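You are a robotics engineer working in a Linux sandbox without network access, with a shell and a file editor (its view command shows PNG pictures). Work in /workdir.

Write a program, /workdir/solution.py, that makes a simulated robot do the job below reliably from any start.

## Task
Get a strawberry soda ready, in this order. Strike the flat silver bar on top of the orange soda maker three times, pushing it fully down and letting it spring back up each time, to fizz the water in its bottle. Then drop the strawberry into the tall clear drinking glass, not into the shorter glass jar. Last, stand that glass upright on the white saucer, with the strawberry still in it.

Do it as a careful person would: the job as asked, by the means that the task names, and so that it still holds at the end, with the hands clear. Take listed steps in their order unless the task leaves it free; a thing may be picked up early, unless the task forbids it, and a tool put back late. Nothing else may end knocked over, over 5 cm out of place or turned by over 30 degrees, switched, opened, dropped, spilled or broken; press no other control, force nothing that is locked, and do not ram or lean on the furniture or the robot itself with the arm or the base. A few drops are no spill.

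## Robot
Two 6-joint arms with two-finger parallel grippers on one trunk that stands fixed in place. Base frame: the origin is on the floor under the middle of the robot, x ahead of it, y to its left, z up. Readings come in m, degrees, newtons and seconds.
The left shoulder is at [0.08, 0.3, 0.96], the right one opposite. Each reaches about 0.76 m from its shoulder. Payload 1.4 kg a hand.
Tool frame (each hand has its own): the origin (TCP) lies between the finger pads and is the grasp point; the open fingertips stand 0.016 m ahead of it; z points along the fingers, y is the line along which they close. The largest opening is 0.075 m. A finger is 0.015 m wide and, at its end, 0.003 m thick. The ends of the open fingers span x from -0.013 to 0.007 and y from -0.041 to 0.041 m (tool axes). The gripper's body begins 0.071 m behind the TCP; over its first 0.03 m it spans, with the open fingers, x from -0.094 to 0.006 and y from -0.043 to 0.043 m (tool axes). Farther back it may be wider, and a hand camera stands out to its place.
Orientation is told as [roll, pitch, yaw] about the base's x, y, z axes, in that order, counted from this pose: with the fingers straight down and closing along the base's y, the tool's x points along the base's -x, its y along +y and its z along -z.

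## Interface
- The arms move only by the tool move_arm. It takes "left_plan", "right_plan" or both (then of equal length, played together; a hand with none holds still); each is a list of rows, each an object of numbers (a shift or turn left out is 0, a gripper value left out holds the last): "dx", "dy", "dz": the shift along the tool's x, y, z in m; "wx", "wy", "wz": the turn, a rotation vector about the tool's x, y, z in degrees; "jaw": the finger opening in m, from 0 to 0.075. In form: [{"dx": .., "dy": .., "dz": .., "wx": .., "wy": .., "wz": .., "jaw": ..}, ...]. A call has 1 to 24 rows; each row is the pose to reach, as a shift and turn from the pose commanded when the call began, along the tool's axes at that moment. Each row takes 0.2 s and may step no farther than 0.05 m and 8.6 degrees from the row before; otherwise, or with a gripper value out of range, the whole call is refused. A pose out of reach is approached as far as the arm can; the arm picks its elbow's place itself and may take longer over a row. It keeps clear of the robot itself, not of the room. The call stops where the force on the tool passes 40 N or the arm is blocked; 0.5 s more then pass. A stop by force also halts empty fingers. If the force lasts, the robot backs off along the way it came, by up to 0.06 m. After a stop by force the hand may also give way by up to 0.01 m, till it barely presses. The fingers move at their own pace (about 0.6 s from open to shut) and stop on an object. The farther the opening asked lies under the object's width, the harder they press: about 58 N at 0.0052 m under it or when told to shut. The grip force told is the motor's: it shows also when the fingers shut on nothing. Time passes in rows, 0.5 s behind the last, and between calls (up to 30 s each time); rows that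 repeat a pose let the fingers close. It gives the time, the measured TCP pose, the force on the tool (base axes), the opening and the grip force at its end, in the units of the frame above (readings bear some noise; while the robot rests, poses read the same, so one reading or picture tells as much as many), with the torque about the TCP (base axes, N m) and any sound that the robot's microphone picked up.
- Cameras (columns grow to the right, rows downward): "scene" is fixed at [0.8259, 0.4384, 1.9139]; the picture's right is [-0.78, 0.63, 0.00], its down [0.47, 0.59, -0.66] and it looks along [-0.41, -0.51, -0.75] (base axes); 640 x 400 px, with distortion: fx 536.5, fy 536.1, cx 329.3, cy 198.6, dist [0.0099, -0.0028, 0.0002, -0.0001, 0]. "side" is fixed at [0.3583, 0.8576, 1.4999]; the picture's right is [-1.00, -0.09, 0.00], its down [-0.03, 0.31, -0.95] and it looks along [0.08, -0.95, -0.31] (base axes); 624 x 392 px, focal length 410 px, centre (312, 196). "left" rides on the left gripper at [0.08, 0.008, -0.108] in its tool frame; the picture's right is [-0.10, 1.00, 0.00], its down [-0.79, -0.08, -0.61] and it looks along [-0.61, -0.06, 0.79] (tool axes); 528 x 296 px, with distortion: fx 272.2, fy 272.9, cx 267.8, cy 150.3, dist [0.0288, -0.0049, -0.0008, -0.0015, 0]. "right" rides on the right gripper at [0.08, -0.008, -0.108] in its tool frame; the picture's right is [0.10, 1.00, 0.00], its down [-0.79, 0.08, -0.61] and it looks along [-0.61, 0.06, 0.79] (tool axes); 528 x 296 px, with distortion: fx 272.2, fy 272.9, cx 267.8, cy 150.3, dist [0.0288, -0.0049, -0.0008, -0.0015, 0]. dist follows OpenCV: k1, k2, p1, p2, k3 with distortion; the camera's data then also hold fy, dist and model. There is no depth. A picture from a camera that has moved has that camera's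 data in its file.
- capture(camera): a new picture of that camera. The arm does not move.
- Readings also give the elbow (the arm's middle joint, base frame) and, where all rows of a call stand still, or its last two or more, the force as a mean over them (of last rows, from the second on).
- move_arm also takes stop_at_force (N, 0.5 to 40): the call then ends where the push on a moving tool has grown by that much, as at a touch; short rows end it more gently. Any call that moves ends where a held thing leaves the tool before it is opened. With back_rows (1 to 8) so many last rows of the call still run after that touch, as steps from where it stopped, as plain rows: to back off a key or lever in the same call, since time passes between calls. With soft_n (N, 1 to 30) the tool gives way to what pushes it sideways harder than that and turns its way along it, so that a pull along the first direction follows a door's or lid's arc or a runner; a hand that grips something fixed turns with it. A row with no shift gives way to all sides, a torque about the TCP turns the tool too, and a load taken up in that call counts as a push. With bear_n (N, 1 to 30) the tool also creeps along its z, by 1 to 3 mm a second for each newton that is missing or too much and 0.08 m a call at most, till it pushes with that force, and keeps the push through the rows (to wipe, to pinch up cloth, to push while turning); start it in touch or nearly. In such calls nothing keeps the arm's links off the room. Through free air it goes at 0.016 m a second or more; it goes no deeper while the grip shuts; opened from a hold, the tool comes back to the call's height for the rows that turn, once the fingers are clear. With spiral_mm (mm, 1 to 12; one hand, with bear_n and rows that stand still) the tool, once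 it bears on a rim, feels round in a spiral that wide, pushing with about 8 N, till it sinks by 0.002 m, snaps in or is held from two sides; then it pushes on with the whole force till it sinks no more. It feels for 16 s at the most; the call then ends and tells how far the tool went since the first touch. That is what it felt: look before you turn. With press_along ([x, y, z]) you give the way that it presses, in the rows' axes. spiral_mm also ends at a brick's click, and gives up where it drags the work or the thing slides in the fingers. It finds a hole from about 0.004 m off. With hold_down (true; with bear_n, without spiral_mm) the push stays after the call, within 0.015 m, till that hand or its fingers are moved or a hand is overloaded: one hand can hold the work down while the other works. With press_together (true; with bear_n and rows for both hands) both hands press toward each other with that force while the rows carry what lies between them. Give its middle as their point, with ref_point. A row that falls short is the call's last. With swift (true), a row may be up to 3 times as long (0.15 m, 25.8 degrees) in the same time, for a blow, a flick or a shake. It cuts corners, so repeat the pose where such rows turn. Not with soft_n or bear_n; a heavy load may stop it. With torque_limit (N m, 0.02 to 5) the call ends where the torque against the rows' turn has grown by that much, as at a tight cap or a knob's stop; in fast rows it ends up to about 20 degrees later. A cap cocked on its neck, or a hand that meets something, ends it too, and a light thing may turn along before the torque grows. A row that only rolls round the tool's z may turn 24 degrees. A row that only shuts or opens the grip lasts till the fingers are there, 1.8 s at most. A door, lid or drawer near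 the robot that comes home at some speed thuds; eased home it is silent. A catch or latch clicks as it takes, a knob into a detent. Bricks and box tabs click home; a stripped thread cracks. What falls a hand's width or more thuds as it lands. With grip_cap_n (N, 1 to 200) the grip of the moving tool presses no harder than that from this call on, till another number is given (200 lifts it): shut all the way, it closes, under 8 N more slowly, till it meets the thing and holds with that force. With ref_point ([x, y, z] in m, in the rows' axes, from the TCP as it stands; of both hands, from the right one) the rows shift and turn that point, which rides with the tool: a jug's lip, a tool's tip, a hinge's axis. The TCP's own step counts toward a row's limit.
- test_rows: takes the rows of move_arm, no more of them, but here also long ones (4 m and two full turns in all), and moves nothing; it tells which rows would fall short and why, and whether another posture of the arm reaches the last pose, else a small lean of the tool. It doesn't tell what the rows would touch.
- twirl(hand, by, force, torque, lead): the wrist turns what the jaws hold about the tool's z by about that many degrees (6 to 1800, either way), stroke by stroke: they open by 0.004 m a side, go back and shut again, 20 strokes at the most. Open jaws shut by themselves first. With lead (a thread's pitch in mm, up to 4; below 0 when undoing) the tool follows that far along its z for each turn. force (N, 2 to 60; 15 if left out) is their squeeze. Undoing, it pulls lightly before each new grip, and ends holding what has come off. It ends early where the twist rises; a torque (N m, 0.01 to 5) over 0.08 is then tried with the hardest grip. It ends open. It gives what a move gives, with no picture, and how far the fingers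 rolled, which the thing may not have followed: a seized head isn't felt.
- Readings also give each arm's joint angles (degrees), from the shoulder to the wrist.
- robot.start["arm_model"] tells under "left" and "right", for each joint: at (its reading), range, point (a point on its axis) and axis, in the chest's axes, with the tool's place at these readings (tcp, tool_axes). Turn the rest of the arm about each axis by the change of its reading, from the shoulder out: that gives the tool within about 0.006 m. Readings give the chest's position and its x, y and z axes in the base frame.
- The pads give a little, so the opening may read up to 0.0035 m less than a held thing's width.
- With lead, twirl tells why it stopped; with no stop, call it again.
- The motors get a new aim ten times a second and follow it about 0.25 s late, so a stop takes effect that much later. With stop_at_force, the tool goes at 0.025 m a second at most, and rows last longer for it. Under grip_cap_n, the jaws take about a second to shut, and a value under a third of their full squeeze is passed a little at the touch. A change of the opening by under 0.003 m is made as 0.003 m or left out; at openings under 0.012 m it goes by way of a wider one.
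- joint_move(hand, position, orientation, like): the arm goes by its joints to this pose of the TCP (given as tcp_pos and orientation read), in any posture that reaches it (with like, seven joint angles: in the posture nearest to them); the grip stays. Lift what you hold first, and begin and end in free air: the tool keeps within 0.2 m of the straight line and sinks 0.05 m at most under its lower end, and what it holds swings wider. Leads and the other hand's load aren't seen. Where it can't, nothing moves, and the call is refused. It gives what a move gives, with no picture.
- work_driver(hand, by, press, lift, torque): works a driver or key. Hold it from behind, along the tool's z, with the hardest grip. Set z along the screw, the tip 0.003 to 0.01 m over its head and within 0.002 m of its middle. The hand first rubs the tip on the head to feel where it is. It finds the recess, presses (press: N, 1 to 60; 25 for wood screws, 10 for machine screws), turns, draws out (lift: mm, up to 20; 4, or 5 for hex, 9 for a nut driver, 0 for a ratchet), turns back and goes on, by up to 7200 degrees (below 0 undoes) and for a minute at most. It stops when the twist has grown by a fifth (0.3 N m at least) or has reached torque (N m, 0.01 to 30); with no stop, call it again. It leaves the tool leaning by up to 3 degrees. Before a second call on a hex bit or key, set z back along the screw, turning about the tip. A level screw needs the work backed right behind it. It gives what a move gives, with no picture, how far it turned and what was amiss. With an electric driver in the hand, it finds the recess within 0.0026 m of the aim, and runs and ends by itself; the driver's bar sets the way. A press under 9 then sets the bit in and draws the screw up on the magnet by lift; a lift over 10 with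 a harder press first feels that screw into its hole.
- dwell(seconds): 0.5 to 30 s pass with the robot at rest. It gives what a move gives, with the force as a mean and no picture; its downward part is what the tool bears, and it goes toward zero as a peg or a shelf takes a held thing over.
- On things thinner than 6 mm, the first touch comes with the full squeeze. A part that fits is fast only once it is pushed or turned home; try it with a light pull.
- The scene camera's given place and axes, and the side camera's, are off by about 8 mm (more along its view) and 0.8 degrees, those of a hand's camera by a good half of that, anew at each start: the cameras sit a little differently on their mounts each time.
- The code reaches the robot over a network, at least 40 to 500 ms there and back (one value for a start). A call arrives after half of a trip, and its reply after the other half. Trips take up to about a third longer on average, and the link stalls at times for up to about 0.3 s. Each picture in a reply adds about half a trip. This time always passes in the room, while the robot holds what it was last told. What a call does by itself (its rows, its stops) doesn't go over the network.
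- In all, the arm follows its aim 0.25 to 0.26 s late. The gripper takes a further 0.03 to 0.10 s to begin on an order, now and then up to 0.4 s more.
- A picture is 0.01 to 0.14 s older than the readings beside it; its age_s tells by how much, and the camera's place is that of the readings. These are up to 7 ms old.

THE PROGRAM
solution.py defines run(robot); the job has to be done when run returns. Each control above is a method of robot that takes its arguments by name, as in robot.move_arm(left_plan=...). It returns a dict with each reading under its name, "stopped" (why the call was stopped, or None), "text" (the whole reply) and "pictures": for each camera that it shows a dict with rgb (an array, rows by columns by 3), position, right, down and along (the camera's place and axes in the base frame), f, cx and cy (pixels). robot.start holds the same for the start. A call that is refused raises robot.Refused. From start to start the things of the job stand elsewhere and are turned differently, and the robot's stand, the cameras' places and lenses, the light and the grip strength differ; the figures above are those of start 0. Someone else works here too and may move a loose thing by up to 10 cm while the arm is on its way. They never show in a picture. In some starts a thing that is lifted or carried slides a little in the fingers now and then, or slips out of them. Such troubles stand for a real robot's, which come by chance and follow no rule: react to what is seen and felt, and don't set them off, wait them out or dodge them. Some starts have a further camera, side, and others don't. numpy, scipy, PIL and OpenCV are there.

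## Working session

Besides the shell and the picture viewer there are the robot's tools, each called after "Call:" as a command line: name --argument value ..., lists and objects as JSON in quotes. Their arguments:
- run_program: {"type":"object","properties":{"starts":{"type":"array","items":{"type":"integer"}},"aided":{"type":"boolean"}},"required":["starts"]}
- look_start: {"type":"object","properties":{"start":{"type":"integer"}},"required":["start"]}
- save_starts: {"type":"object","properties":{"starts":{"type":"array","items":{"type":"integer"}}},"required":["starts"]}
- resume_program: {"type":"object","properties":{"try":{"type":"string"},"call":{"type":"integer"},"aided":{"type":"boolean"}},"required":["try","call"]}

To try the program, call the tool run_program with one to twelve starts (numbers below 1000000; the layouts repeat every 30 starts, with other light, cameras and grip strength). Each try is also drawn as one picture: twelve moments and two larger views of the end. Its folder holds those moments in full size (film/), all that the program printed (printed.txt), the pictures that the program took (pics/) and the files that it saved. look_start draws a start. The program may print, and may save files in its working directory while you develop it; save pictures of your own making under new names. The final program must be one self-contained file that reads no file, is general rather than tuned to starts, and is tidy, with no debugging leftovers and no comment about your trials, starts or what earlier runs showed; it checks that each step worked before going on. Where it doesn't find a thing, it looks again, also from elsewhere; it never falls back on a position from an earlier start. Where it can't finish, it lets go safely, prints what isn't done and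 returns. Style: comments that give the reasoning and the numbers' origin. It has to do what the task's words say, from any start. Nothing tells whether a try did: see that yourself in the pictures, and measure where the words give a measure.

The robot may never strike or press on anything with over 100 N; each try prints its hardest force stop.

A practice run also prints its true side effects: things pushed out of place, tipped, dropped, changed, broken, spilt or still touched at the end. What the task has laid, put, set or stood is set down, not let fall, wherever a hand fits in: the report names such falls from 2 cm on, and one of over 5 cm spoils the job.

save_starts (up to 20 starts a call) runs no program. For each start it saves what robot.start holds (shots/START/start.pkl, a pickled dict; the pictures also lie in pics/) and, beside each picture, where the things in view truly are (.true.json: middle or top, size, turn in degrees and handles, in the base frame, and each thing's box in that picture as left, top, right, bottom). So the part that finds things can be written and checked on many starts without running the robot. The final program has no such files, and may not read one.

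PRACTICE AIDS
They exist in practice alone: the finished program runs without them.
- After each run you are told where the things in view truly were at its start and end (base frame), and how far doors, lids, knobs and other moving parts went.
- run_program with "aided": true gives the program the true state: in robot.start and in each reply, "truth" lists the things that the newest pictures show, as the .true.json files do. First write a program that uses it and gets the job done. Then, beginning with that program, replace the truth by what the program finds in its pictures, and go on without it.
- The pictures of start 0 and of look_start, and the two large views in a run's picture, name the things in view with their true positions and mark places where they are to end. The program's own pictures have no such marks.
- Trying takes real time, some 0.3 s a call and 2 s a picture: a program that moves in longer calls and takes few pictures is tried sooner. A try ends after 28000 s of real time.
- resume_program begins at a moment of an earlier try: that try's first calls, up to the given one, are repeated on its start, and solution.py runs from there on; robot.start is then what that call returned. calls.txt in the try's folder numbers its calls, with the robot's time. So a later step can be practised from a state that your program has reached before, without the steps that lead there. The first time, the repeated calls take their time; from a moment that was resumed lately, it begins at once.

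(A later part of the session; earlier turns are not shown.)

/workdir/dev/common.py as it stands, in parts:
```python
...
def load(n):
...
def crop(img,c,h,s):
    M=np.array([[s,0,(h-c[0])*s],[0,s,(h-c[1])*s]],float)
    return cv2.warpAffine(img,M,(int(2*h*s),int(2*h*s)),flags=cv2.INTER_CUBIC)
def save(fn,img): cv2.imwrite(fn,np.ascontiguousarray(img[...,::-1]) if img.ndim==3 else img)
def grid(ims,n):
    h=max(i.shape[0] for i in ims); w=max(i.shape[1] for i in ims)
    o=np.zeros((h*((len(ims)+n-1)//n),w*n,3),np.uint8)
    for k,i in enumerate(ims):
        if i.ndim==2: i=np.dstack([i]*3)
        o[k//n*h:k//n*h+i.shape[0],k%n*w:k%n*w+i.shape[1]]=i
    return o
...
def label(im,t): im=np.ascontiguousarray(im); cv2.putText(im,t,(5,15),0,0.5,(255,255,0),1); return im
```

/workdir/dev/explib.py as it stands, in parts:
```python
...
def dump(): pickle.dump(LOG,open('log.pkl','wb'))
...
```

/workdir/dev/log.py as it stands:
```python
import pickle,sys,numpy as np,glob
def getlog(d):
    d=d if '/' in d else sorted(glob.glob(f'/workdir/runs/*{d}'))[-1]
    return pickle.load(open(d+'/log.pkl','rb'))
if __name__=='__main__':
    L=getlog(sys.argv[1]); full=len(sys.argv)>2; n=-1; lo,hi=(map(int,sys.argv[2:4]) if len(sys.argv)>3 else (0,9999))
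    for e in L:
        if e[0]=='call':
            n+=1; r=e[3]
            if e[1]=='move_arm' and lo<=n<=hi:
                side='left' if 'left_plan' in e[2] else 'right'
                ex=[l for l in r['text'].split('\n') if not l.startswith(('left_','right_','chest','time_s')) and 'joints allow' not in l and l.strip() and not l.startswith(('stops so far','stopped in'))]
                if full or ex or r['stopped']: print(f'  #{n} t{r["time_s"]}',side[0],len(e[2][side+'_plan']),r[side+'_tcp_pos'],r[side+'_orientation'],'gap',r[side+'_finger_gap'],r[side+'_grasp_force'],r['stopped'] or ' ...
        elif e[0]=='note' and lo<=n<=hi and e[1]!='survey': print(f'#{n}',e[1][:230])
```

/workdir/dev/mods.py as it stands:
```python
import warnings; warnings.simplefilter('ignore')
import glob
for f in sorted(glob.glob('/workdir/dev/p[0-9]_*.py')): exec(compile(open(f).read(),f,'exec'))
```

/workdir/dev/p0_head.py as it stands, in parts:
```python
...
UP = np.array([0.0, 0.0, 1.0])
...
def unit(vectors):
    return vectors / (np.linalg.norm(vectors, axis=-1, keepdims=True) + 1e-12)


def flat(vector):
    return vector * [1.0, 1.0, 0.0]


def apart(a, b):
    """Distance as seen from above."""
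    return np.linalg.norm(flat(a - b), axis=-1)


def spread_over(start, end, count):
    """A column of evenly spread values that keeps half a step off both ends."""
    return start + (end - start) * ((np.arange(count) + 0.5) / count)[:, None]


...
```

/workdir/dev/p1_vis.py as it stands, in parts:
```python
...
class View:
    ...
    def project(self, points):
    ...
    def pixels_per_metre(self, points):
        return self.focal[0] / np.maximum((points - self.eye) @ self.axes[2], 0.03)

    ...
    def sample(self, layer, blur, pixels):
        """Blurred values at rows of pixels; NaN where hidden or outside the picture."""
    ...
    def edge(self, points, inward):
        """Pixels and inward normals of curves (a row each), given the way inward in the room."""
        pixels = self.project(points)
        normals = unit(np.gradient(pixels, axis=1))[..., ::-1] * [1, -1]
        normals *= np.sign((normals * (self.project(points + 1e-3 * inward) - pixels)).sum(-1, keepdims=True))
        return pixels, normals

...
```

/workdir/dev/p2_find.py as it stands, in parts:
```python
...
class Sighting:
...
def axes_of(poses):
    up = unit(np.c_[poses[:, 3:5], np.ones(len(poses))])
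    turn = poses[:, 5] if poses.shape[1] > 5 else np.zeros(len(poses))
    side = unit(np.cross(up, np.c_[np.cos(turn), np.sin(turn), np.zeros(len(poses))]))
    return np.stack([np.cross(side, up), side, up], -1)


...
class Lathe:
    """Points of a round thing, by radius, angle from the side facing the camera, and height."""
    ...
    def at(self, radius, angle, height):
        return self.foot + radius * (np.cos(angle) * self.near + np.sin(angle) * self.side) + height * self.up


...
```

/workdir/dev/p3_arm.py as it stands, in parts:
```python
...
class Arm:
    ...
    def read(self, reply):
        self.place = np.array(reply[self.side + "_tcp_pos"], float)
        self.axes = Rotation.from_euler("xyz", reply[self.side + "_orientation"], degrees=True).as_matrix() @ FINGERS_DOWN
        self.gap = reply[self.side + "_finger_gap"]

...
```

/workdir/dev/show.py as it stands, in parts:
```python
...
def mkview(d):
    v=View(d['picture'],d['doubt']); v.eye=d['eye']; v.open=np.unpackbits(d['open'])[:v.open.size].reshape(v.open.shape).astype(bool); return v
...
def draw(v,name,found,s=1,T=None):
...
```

```bash
cd /workdir/dev && export OMP_NUM_THREADS=1 OPENBLAS_NUM_THREADS=1 && cat > sets.py <<'E'
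import glob,pickle
from show import *
def items(name=None,load=None,pat='*'):
    for f in sorted(glob.glob(f'/workdir/dev/sets/{pat}.pkl')):
        for it in pickle.load(open(f,'rb')):
            if (name is None or it['name']==name) and (load is None or it['load']==load): yield it
def sg(p,s=0): return Sighting(p[:3],axes_of(p[None])[0],s)
def tintim(v,k=1500,blur=1.0):
    t=cv2.GaussianBlur(v.layers['tint'],(0,0),blur); g=np.clip(100+k*(t-np.median(t)),0,255).astype(np.uint8); return np.dstack([g]*3)
E
cat > t11.py <<'E'
from sets import *
its=list(items('glass','berry')); print(len(its))
ims=[]
for it in its[:12]:
    v=mkview(it['d']); r=it['ref']
    ims.append(label(draw(v,'glass',[sg(r[1])] if r else []),f"{it['run']} {it['n']} {r[0]:.2f} {r[2]:.2f}" if r else '-'))
save('o.png',grid(ims,3))
E
python3 t11.py
```

```text
58
```

View /workdir/dev/o.png

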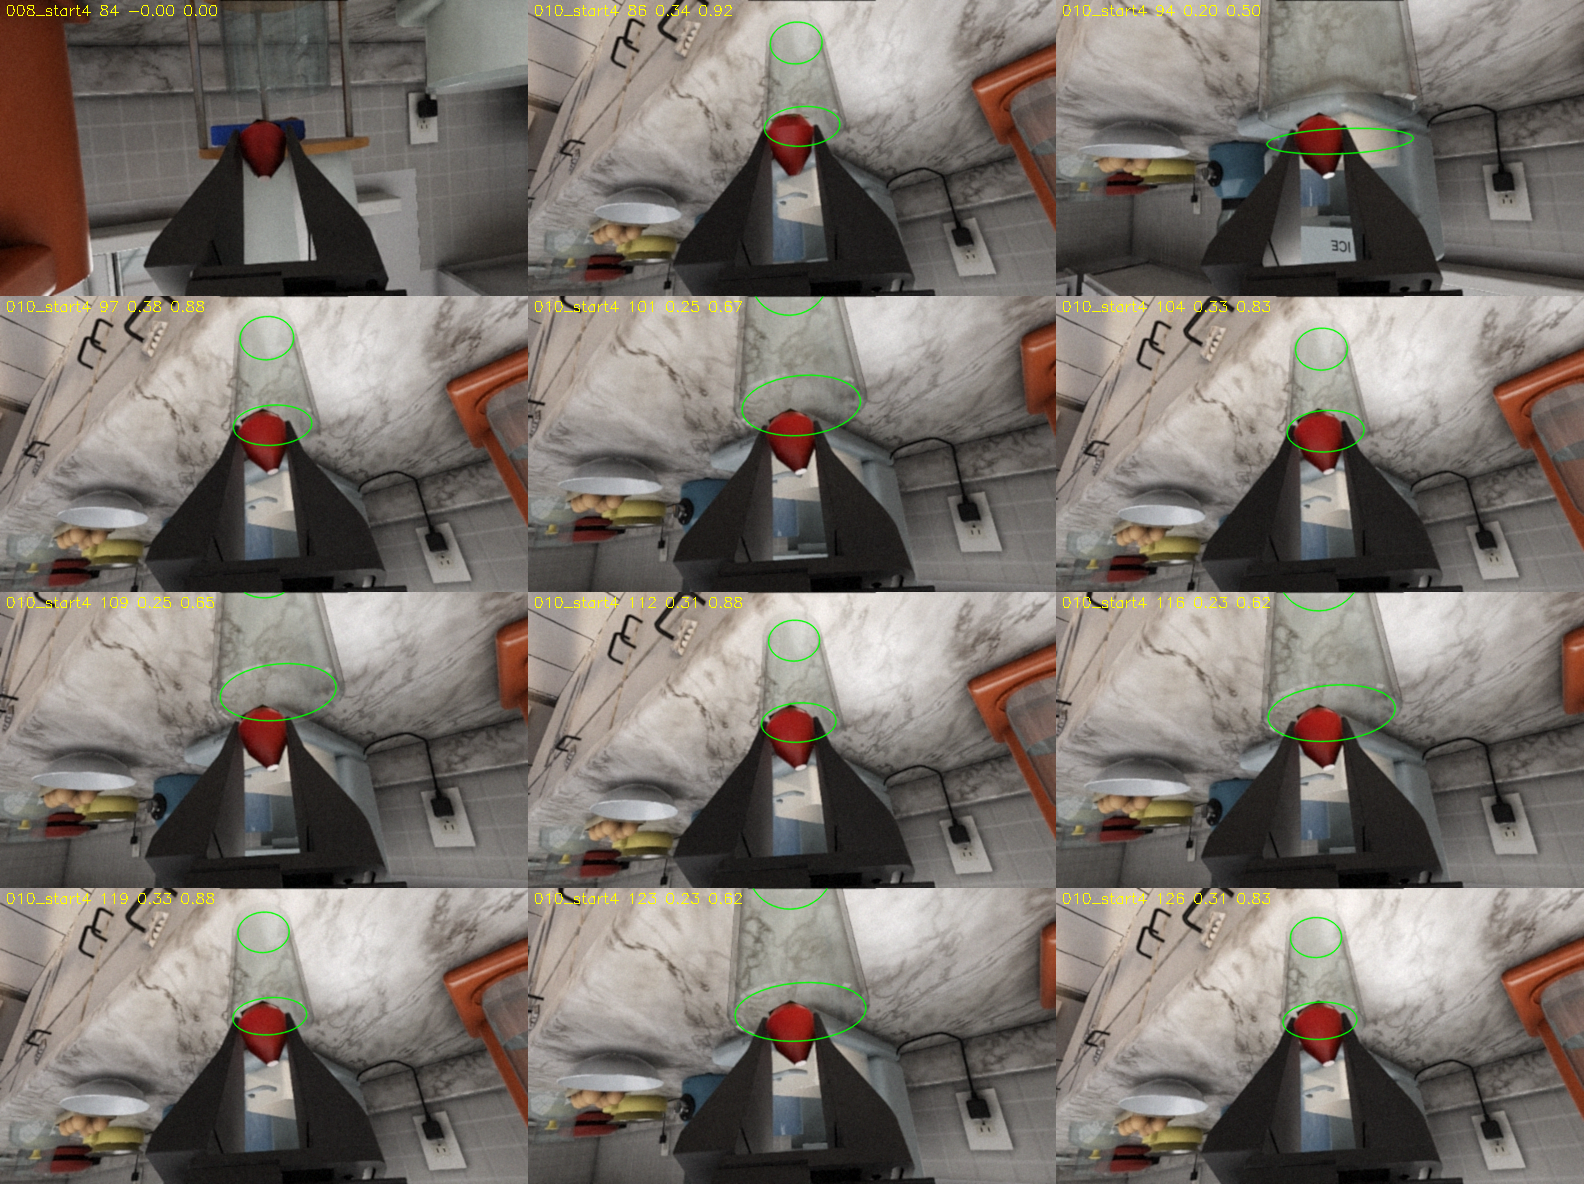

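```bash
cd /workdir/dev && export OMP_NUM_THREADS=1 OPENBLAS_NUM_THREADS=1 && cat > t12.py <<'E'
from sets import *
want=[('010_start4',101),('011_start11',98),('011_start11',202),('011_start11',150),('011_start12',None),('011_start18',None)]
ims=[]
for run,n in want:
    its=[it for it in items('glass',pat=run) if (it['n']==n if n else it['load']=='berry')]
    it=its[0] if n else its[1]
    v=mkview(it['d']); r=it['ref']
    c=(264,100); 
    a=v.rgb[:200,130:400]; b=tintim(v)[:200,130:400]
    ims+= [label(cv2.resize(a,None,fx=1.5,fy=1.5,interpolation=cv2.INTER_CUBIC),f"{run} {it['n']} {r[0]:.2f}"),cv2.resize(b,None,fx=1.5,fy=1.5,interpolation=cv2.INTER_CUBIC)]
save('o.png',grid(ims,4))
E
python3 t12.py
```

```text
Traceback (most recent call last):
  File "/workdir/dev/t12.py", line 10, in <module>
    ims+= [label(cv2.resize(a,None,fx=1.5,fy=1.5,interpolation=cv2.INTER_CUBIC),f"{run} {it['n']} {r[0]:.2f}"),cv2.resize(b,None,fx=1.5,fy=1.5,interpolation=cv2.INTER_CUBIC)]
                                                                                                   ~^^^
TypeError: 'NoneType' object is not subscriptable
```

View /workdir/dev/o.png

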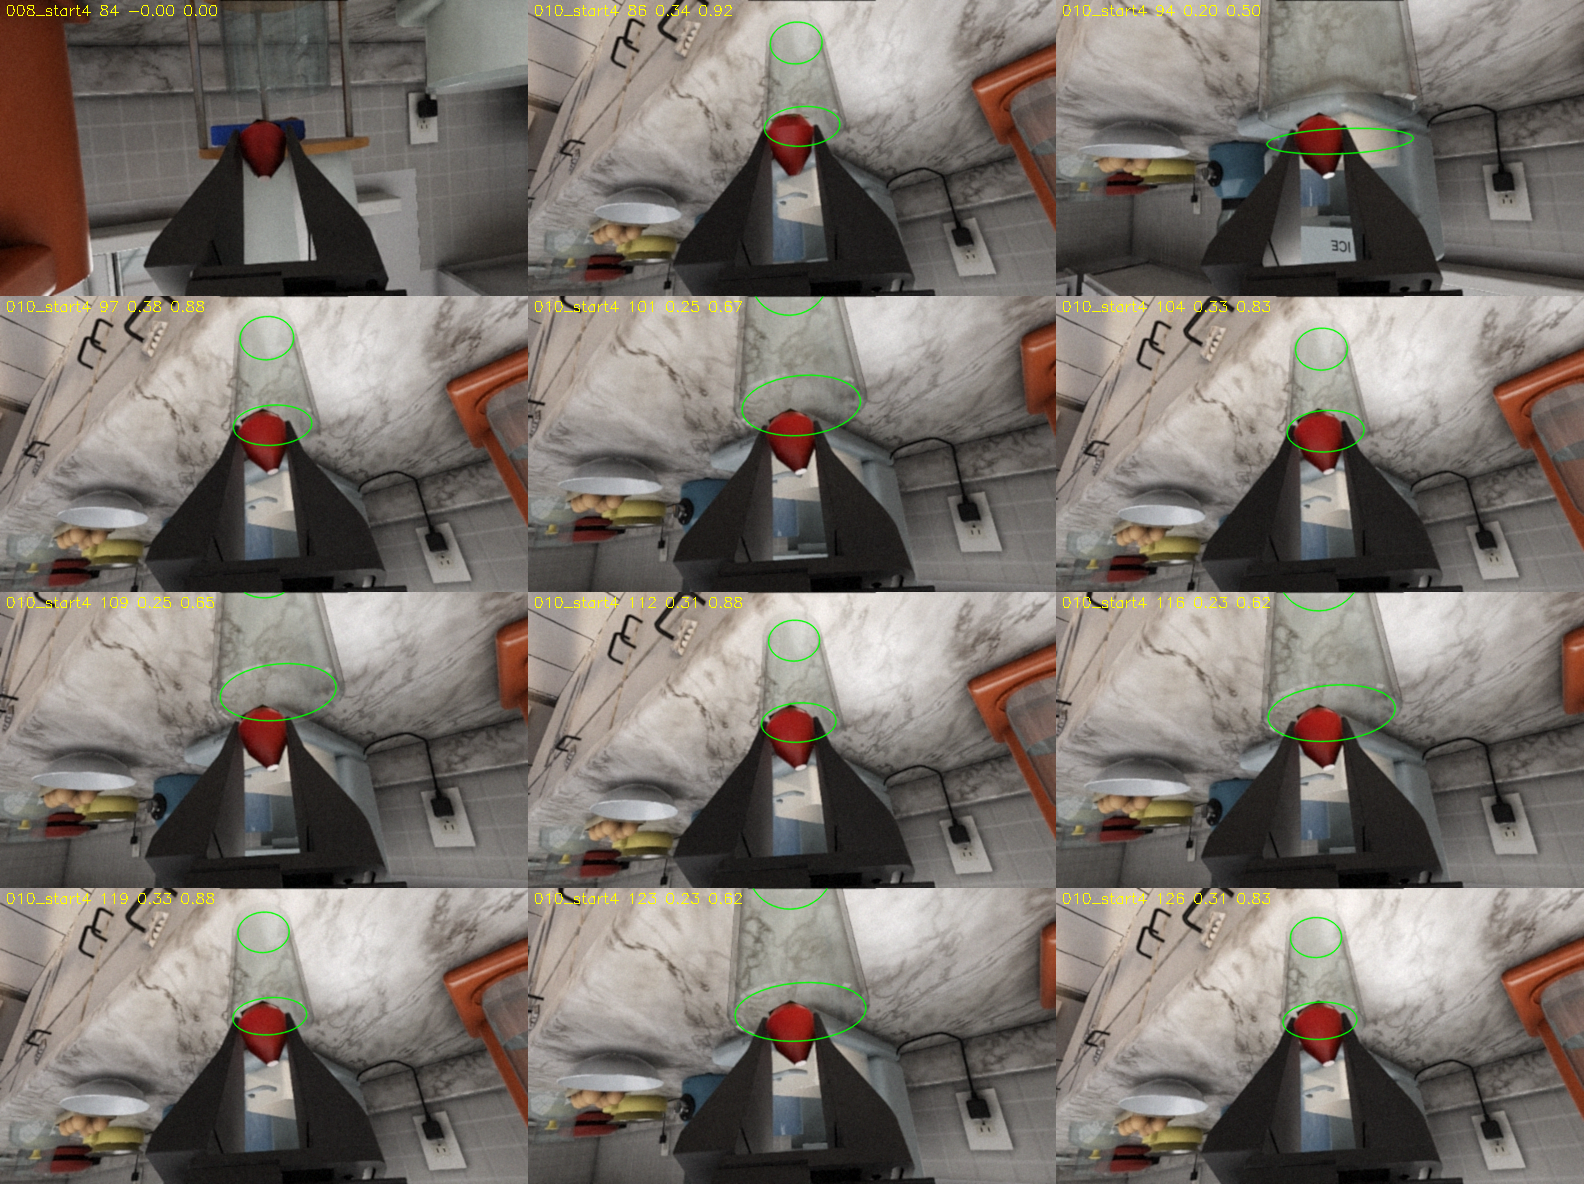

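```bash
cd /workdir/dev && export OMP_NUM_THREADS=1 OPENBLAS_NUM_THREADS=1 && sed -i 's/ {r\[0\]:.2f}"/ {r[0] if r else 0:.2f}"/' t12.py && python3 t12.py && echo ok
```

```text
ok
```

View /workdir/dev/o.png

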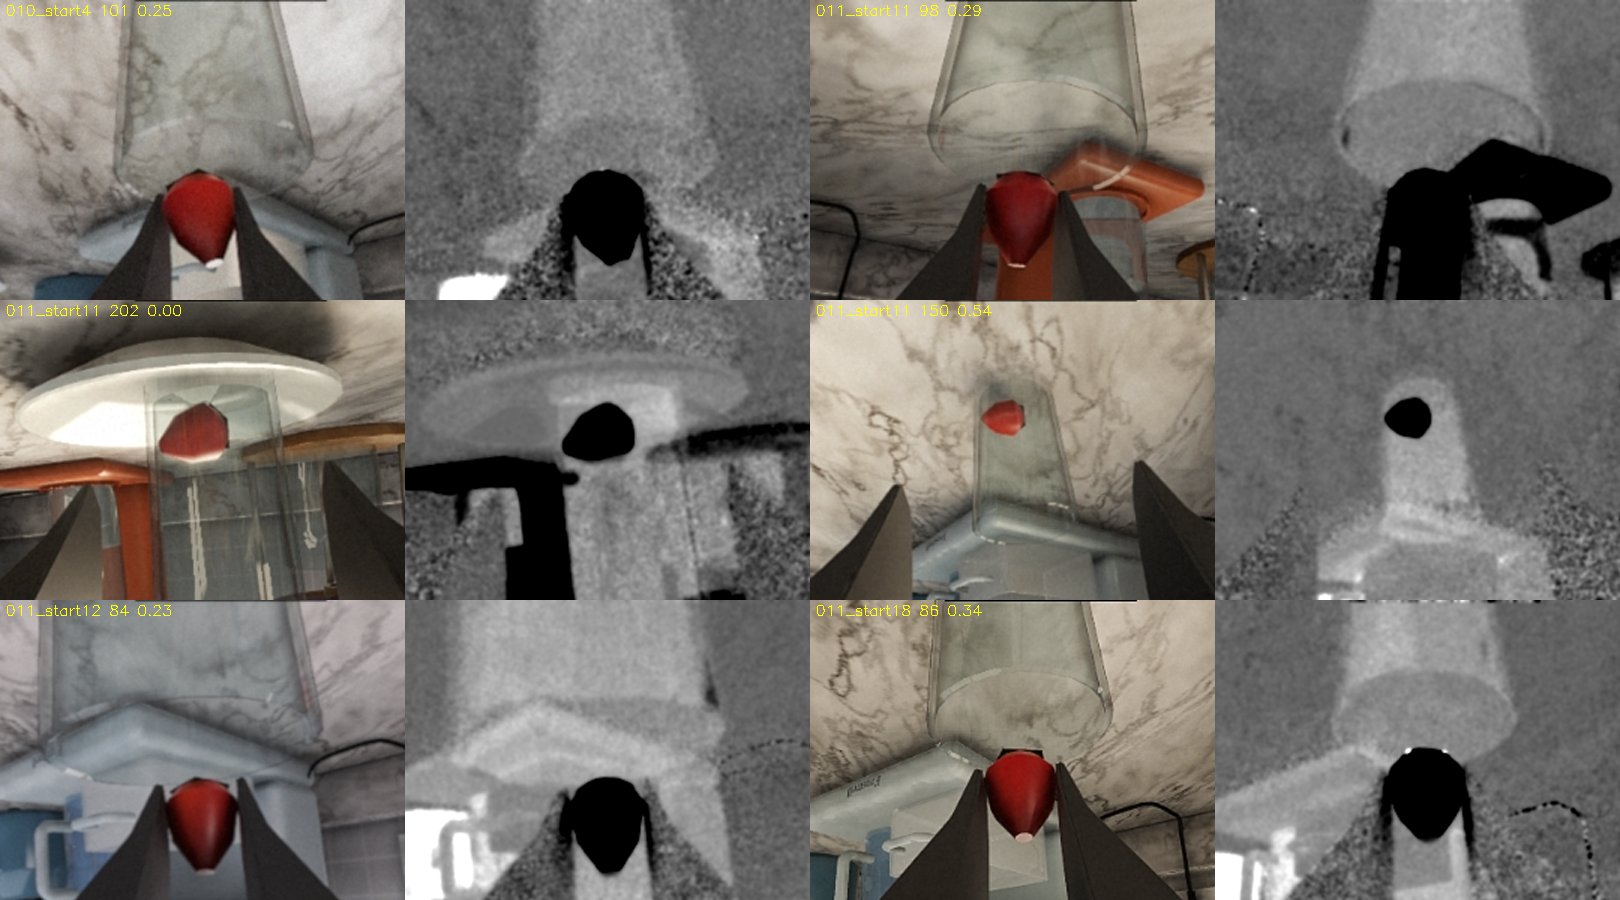

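```bash
cd /workdir/dev && export OMP_NUM_THREADS=1 OPENBLAS_NUM_THREADS=1 && cat > t13.py <<'E'
from sets import *
its=[it for it in items('glass') if it['ref'] and it['ref'][0]>0.5 and np.linalg.norm(it['d']['eye']-it['true']-[0,0,.055])<0.21]
print(len(its)); seen=set(); ims=[]
for it in its:
    key=(it['run'],it['side'])
    if key in seen: continue
    seen.add(key); v=mkview(it['d']); p=it['ref'][1]
    c=v.project(p[:3]+[0,0,0.055]); ims.append(label(crop(v.rgb,c,105,2.5),f"{it['run']} {it['n']}"))
save('o.png',grid(ims[:6],3))
E
python3 t13.py
```

```text
33
```

View /workdir/dev/o.png

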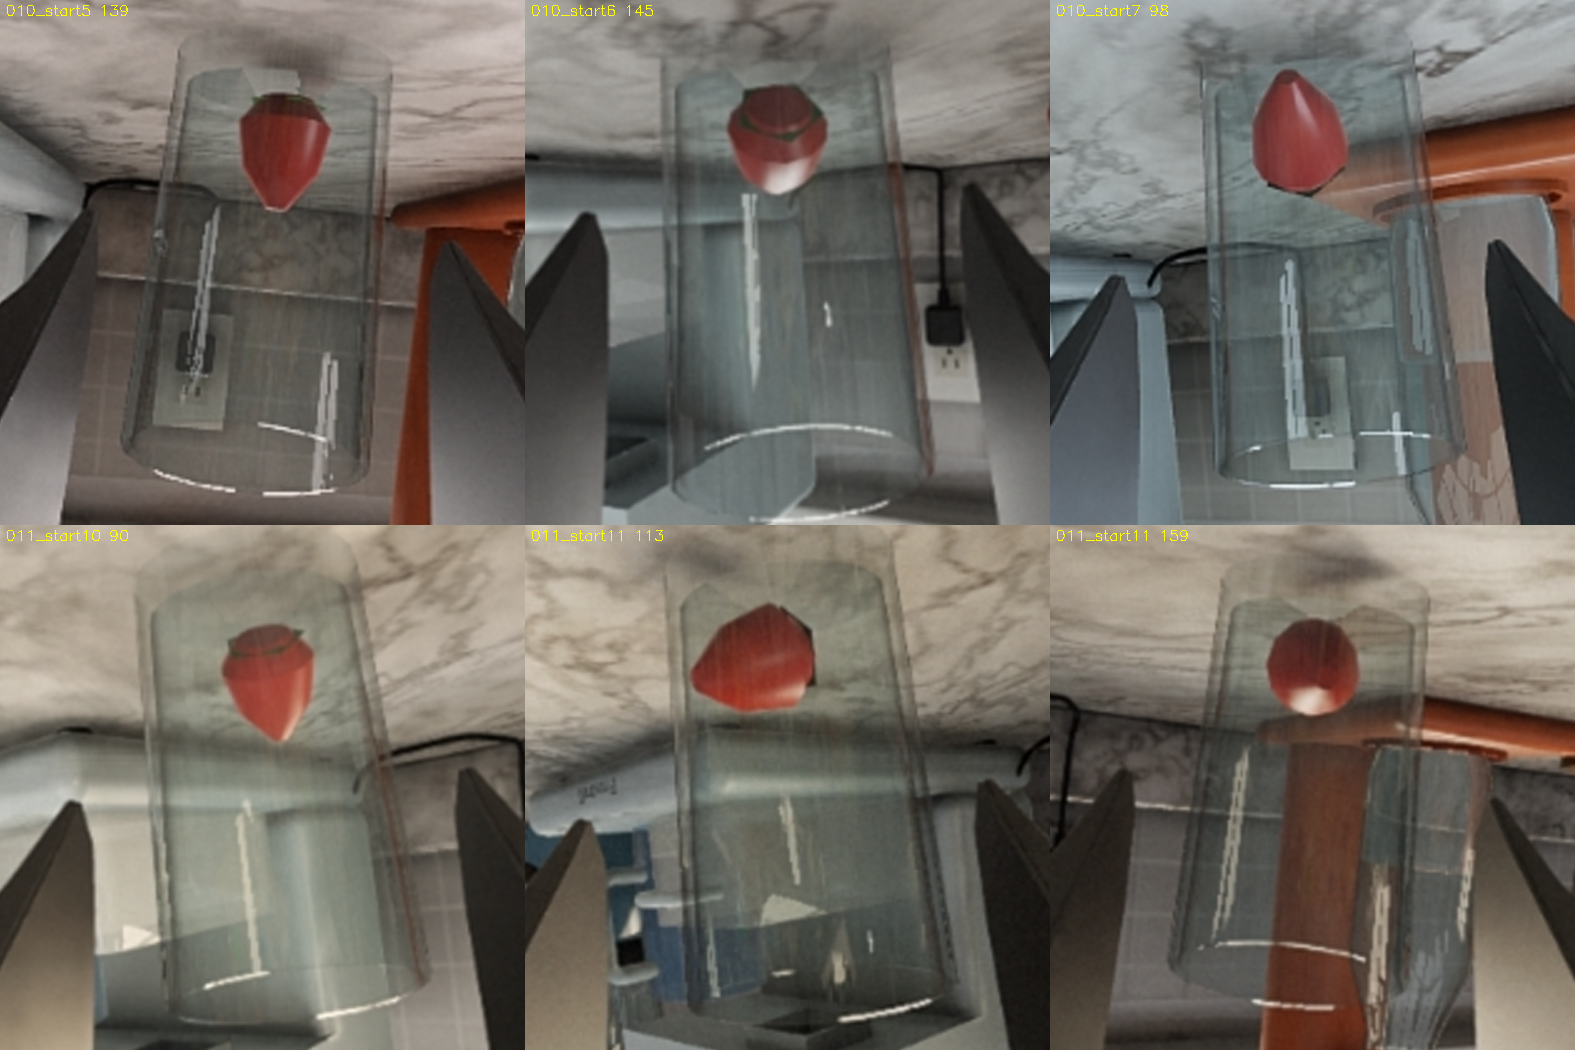

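```bash
cd /workdir/dev && export OMP_NUM_THREADS=1 OPENBLAS_NUM_THREADS=1 && cat > t14.py <<'E'
from sets import *
import matplotlib; matplotlib.use('Agg'); import matplotlib.pyplot as plt
its=[it for it in items('glass') if it['ref'] and it['ref'][0]>0.42]
fig,ax=plt.subplots(4,6,figsize=(18,10))
offs=np.arange(-8,8.01,0.25)*1e-3
for row,(lo,hi) in enumerate(((0,0.2),(0.2,0.4))):
  acc={}
  for it in its:
    v=mkview(it['d']); p=it['ref'][1][None]; dist=np.linalg.norm(v.eye-it['true']-[0,0,.055])
    if not lo<dist<hi: continue
    g=Lathe(v,p); rad=lambda l:0.027+0.006*(l-0.008)/0.102
    graze=np.arccos(np.clip(rad(g.eye_height)/g.eye_distance,-.99,.99)); lv=spread_over(0.015,0.105,30)
    E={}
    for h in (1,-1): E['side%d'%h]=v.edge(g.at(rad(lv),h*graze,lv),-h*g.side)
    near=spread_over(-.85,.85,30)*graze; far=np.pi+spread_over(-.85,.85,30)*(np.pi-graze)
    for nm,a,l,o in(('floor',near,.008,.11),('rim near',near,.11,.008),('rim far',far,.11,.008),('floor far',far,.008,.11)):
        arc=g.at(rad(l),a,l); E[nm]=v.edge(arc,g.at(rad(o),a,o)-arc)
    ppm=v.pixels_per_metre(p[0,:3]+[0,0,.055])
    for nm,(px,nr) in E.items():
        for L in('light','tint'):
            prof=np.array([np.nanmedian(v.sample(L,0.4,px+o*ppm*nr)) for o in offs]); acc.setdefault((nm,L),[]).append(prof-np.nanmean(prof))
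  for k,nm in enumerate(E):
    for j,L in enumerate(('light','tint')):
        A=np.array(acc[nm,L]); a=ax[2*row+j,k]; a.plot(offs*1e3,A[:25].T,lw=.4); a.plot(offs*1e3,np.nanmedian(A,0),'k',lw=2); a.set_title(f'{nm} {L} {hi}'); a.set_ylim(*((-.4,.4) if j==0 else(-.04,.04))); a.grid()
plt.tight_layout(); plt.savefig('o.png',dpi=85)
E
python3 t14.py
```

```text
Traceback (most recent call last):
  File "/workdir/dev/t14.py", line 2, in <module>
    import matplotlib; matplotlib.use('Agg'); import matplotlib.pyplot as plt
    ^^^^^^^^^^^^^^^^^
ModuleNotFoundError: No module named 'matplotlib'
```

View /workdir/dev/o.png

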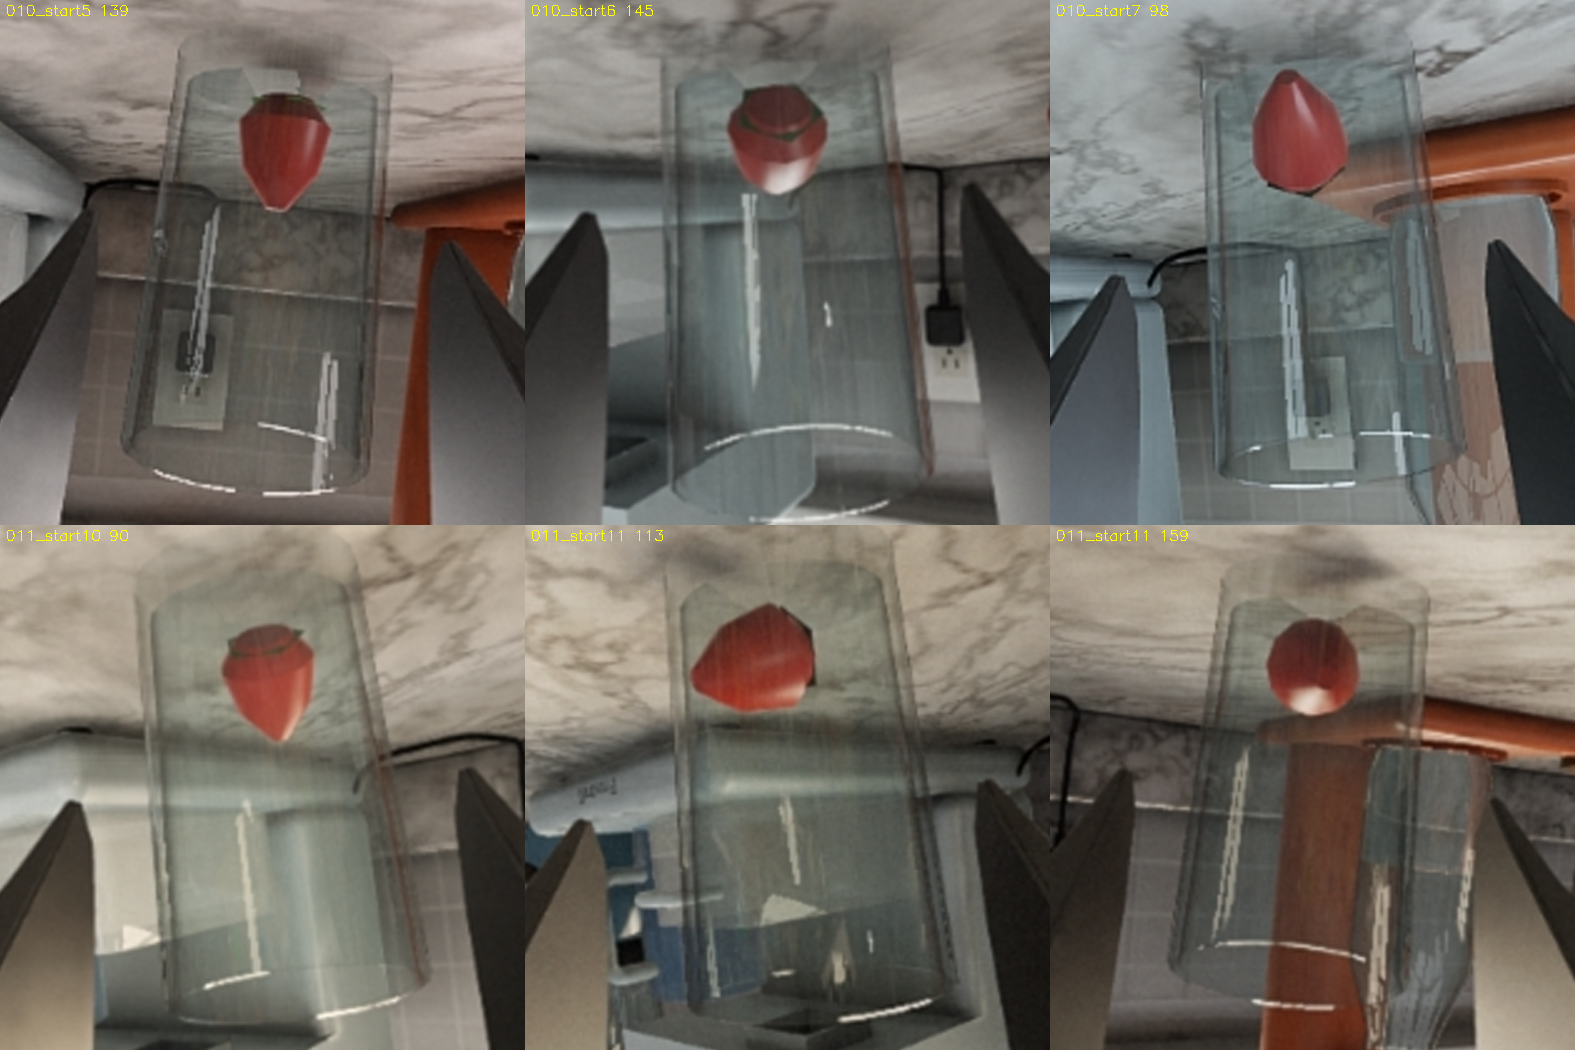

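```bash
cd /workdir/dev && export OMP_NUM_THREADS=1 OPENBLAS_NUM_THREADS=1 && python3 - <<'E'
s=open('t14.py').read()
s=s.replace("import matplotlib; matplotlib.use('Agg'); import matplotlib.pyplot as plt\n","").replace("fig,ax=plt.subplots(4,6,figsize=(18,10))\n","").replace("np.arange(-8,8.01,0.25)","np.arange(-7,7.01,0.7)")
i=s.index("  for k,nm in enumerate(E)")
s=s[:i]+'''  print('dist<',hi,len(acc['floor','light']),' offs',' '.join('%4.1f'%(o*1e3) for o in offs))
  for j,L in enumerate(('light','tint')):
    for k,nm in enumerate(E):
        A=np.array(acc[nm,L]); print('%-10s %-5s'%(nm,L),' '.join('%4d'%x for x in np.nanmedian(A,0)*1000))
'''
open('t14.py','w').write(s)
E
python3 t14.py
```

```text
dist< 0.2 31  offs -7.0 -6.3 -5.6 -4.9 -4.2 -3.5 -2.8 -2.1 -1.4 -0.7  0.0  0.7  1.4  2.1  2.8  3.5  4.2  4.9  5.6  6.3  7.0
side1      light  173  168  157  139  111   53  -43  -61  -27   -3 -111 -179 -138  -91  -49  -29   -8   11   25   35   42
side-1     light  133  123  123   94   -5  -63  -49  -47  -87 -133 -114  -96  -71  -47  -15   11   29   44   48   61   66
floor      light   45   45   39   28   28    6    0   -4  -10  -15  -19  -34  -35  -25  -23  -14   -3    0    3    5    1
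rim near   light   37   64   56   31   34   61   68   89   80   63   47    4  -21  -26  -25  -52  -58  -63  -69  -55  -45
rim far    light   -9  -22  -40  -23  -25   -7    2   14   65   48   28   16   -1  -10   -3   -5   -5  -21  -11  -15   15
floor far  light   28   27   27   18    9    0    3   -4   -3    1   -3    2    0    4    5    3  -13  -19  -29  -21  -18
side1      tint   -19  -19  -20  -19  -18  -16  -13  -10   -6   -4    0    6   10   14   15   16   17   17   18   18   21
side-1     tint   -14  -15  -14  -13  -13  -13  -11  -11   -8   -8    0    5   12   16   18   16   18   20   21   21   22
floor      tint   -15  -15  -15  -14  -14  -14  -13  -12  -11   -6   -1    5    9   10   13   13   14   16   17   17   17
rim near   tint   -10  -10  -10  -11  -11  -12  -13  -13  -11   -3    2    6    9    9   10   10   10   11    9   10   11
rim far    tint    -5   -4   -2   -4   -3   -4   -5   -7   -7   -5    0    2    4    4    5    3    5    4    5    5    5
floor far  tint     1    3    4    6    8    6    7    5    5    5    4    3    1    0   -1   -4   -7   -9  -11  -11  -13
dist< 0.4 132  offs -7.0 -6.3 -5.6 -4.9 -4.2 -3.5 -2.8 -2.1 -1.4 -0.7  0.0  0.7  1.4  2.1  2.8  3.5  4.2  4.9  5.6  6.3  7.0
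side1      light  192  191  188  179  154   83    7  -35  -54  -80 -128 -178 -194 -156 -107  -51  -19    4   18   29   33
side-1     light  203  201  206  207  187  125   13  -46  -63  -84 -124 -180 -203 -182 -135  -80  -36   -9   10   19   25
floor      light   55   45   31   20   10    0   -8  -13   -9   -5   -8  -17  -17  -13   -6   -4   -5   -6   -9  -16  -31
rim near   light   16   17   20   26   30   31   40   37   30   14   -1  -10  -14  -20  -35  -45  -50  -46  -38  -28  -24
rim far    light  -29  -19  -23  -26  -24  -18  -11    0    8   15   19    5    6    1    0    5   13   21   31   45   51
floor far  light    0   37   43   34   38   36   30   10   -7  -26  -27  -29  -27  -29  -26  -28  -17  -17   -4    0   12
side1      tint   -18  -18  -18  -17  -16  -14  -12  -10   -7   -4    0    2    7   10   13   15   16   17   18   19   20
side-1     tint   -17  -17  -17  -16  -16  -14  -13  -11   -7   -4   -1    2    7   11   13   15   16   17   17   18   18
floor      tint   -12  -11  -10  -10   -9   -9   -8   -7   -5   -2    0    3    6    8    9    9    9    9    9    9   10
rim near   tint    -8   -8   -8   -8   -8   -8   -8   -8   -6   -3    0    3    5    8    9    9    9    9    9    9    8
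rim far    tint    -9   -9  -10  -10  -10   -9   -9   -8   -6   -3    0    3    7    8    9    9    9    9    9    9    9
floor far  tint   -11   -9   -8   -6   -2    1    2    3    4    5    6    6    6    5    5    5    4    4    4    3    3
```

```bash
cd /workdir/dev && export OMP_NUM_THREADS=1 OPENBLAS_NUM_THREADS=1 && mkdir -p old && cp p*.py old/ && cat > ev.py <<'E'
# evaluate the finder on the logged close looks
import sys,time,zlib
from sets import *
from multiprocessing import Pool
name=sys.argv[1]; pat=sys.argv[2] if len(sys.argv)>2 else '*'
def one(it):
    v=mkview(it['d']); c=it['true']; g=np.random.default_rng(zlib.crc32((it['run']+str(it['n'])).encode()))
    px=v.project(c+[0,0,0.08 if name=='glass' else 0.02])
    if not(20<px[0]<508 and 10<px[1]<286): return None
    a=g.uniform(0,6.28); near=c+g.uniform(0,0.09)*np.array([np.cos(a),np.sin(a),0]); near[2]=0.89
    t=time.process_time(); f=(find_glasses if name=='glass' else find_saucers)(v,near,0.14); t=time.process_time()-t
    good=[s for s in f if apart(s.place,c)<0.022]; bad=[s for s in f if apart(s.place,c)>=0.03]
    out=unit(flat(c-v.eye))
    e=(good[0].place-c) if good else np.zeros(3)*np.nan
    return dict(run=it['run'],n=it['n'],load=it['load'],dist=np.linalg.norm(v.eye-c-[0,0,.055]),low=v.eye[2]<1.01,good=good[0].score if good else 0,share=good[0].share if good else 0,bad=bad[0].score if bad else 0,badshare=bad[0].share if bad else 0,top=bool(good) and f[0] is good[0],t=t,depth=e@out,lat=e@np.cross(UP,out),dz=e[2],found=f)
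if __name__=='__main__':
    its=[it for it in items(name,pat=pat)]
    with Pool(2) as p: R=[r for r in p.map(one,its,chunksize=4) if r]
    pickle.dump([{**r,'found':[vars(s) for s in r['found']]} for r in R],open('ev.pkl','wb'))
    for lab,sel in (('high empty',lambda r:not r['load'] and not r['low']),('low empty',lambda r:not r['load'] and r['low']),('berry far',lambda r:r['load']=='berry' and r['share']>0.75),('berry near',lambda r:r['load']=='berry' and r['share']<=0.75),('glass',lambda r:r['load']=='glass')):
        S=[r for r in R if sel(r)]
        if not S: continue
        q=lambda k,ps=(0,10,50):np.nanpercentile([r[k] for r in S],ps).round(2)
        print(f'{lab:11} n={len(S)} top={sum(r["top"] for r in S)} good',q('good'),'bad',q('bad',(50,90,100)),'depth mm',(np.nanmean([r['depth'] for r in S])*1e3).round(1),(np.nanstd([r['depth'] for r in S])*1e3).round(1),'t',q('t',(50,)))
    print('fails',[(r['run'][1:],r['n'],r['load'],round(r['good'],2),round(r['bad'],2)) for r in R if not r['top']][:25])
E
time python3 ev.py glass
```

```text
high empty  n=109 top=100 good [0.   0.34 0.66] bad [0.26 0.34 0.49] depth mm -3.4 8.5 t [0.5]
low empty   n=47 top=37 good [0.  0.  0.7] bad [0.46 0.54 0.57] depth mm 1.2 5.1 t [0.51]
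berry far   n=21 top=21 good [0.31 0.33 0.48] bad [0.21 0.27 0.33] depth mm 3.5 7.0 t [0.46]
berry near  n=36 top=33 good [0.   0.21 0.37] bad [0.21 0.28 0.4 ] depth mm 0.8 7.4 t [0.49]
fails [('08_start4', 61, '', 0, np.float64(0.34)), ('08_start4', 90, '', 0, np.float64(0.31)), ('08_start4', 92, '', 0, np.float64(0.36)), ('08_start4', 94, '', 0, np.float64(0.49)), ('10_start4', 94, 'berry', 0, np.float64(0.23)), ('10_start4', 152, '', 0, np.float64(0.22)), ('10_start4', 154, '', 0, np.float64(0.22)), ('10_start4', 176, '', 0, np.float64(0.32)), ('10_start4', 178, '', 0, np.float64(0.39)), ('10_start6', 145, '', 0, np.float64(0.5)), ('10_start6', 205, '', 0, np.float64(0.5)), ('10_start6', 224, '', 0, np.float64(0.49)), ('11_start10', 78, 'berry', 0, np.float64(0.19)), ('11_start11', 150, '', 0, np.float64(0.38)), ('11_start11', 159, '', 0, np.float64(0.42)), ('11_start11', 166, '', 0, np.float64(0.39)), ('11_start11', 202, '', 0, np.float64(0.43)), ('11_start11', 209, '', 0, np.float64(0.53)), ('11_start12', 84, 'berry', 0, np.float64(0.29)), ('11_start14', 101, '', np.float64(0.49), np.float64(0.54)), ('11_start18', 119, '', 0, np.float64(0.57)), ('11_start18', 126, '', 0, np.float64(0.51))]
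real	0m53.895s
user	1m43.123s
sys	0m3.152s
```

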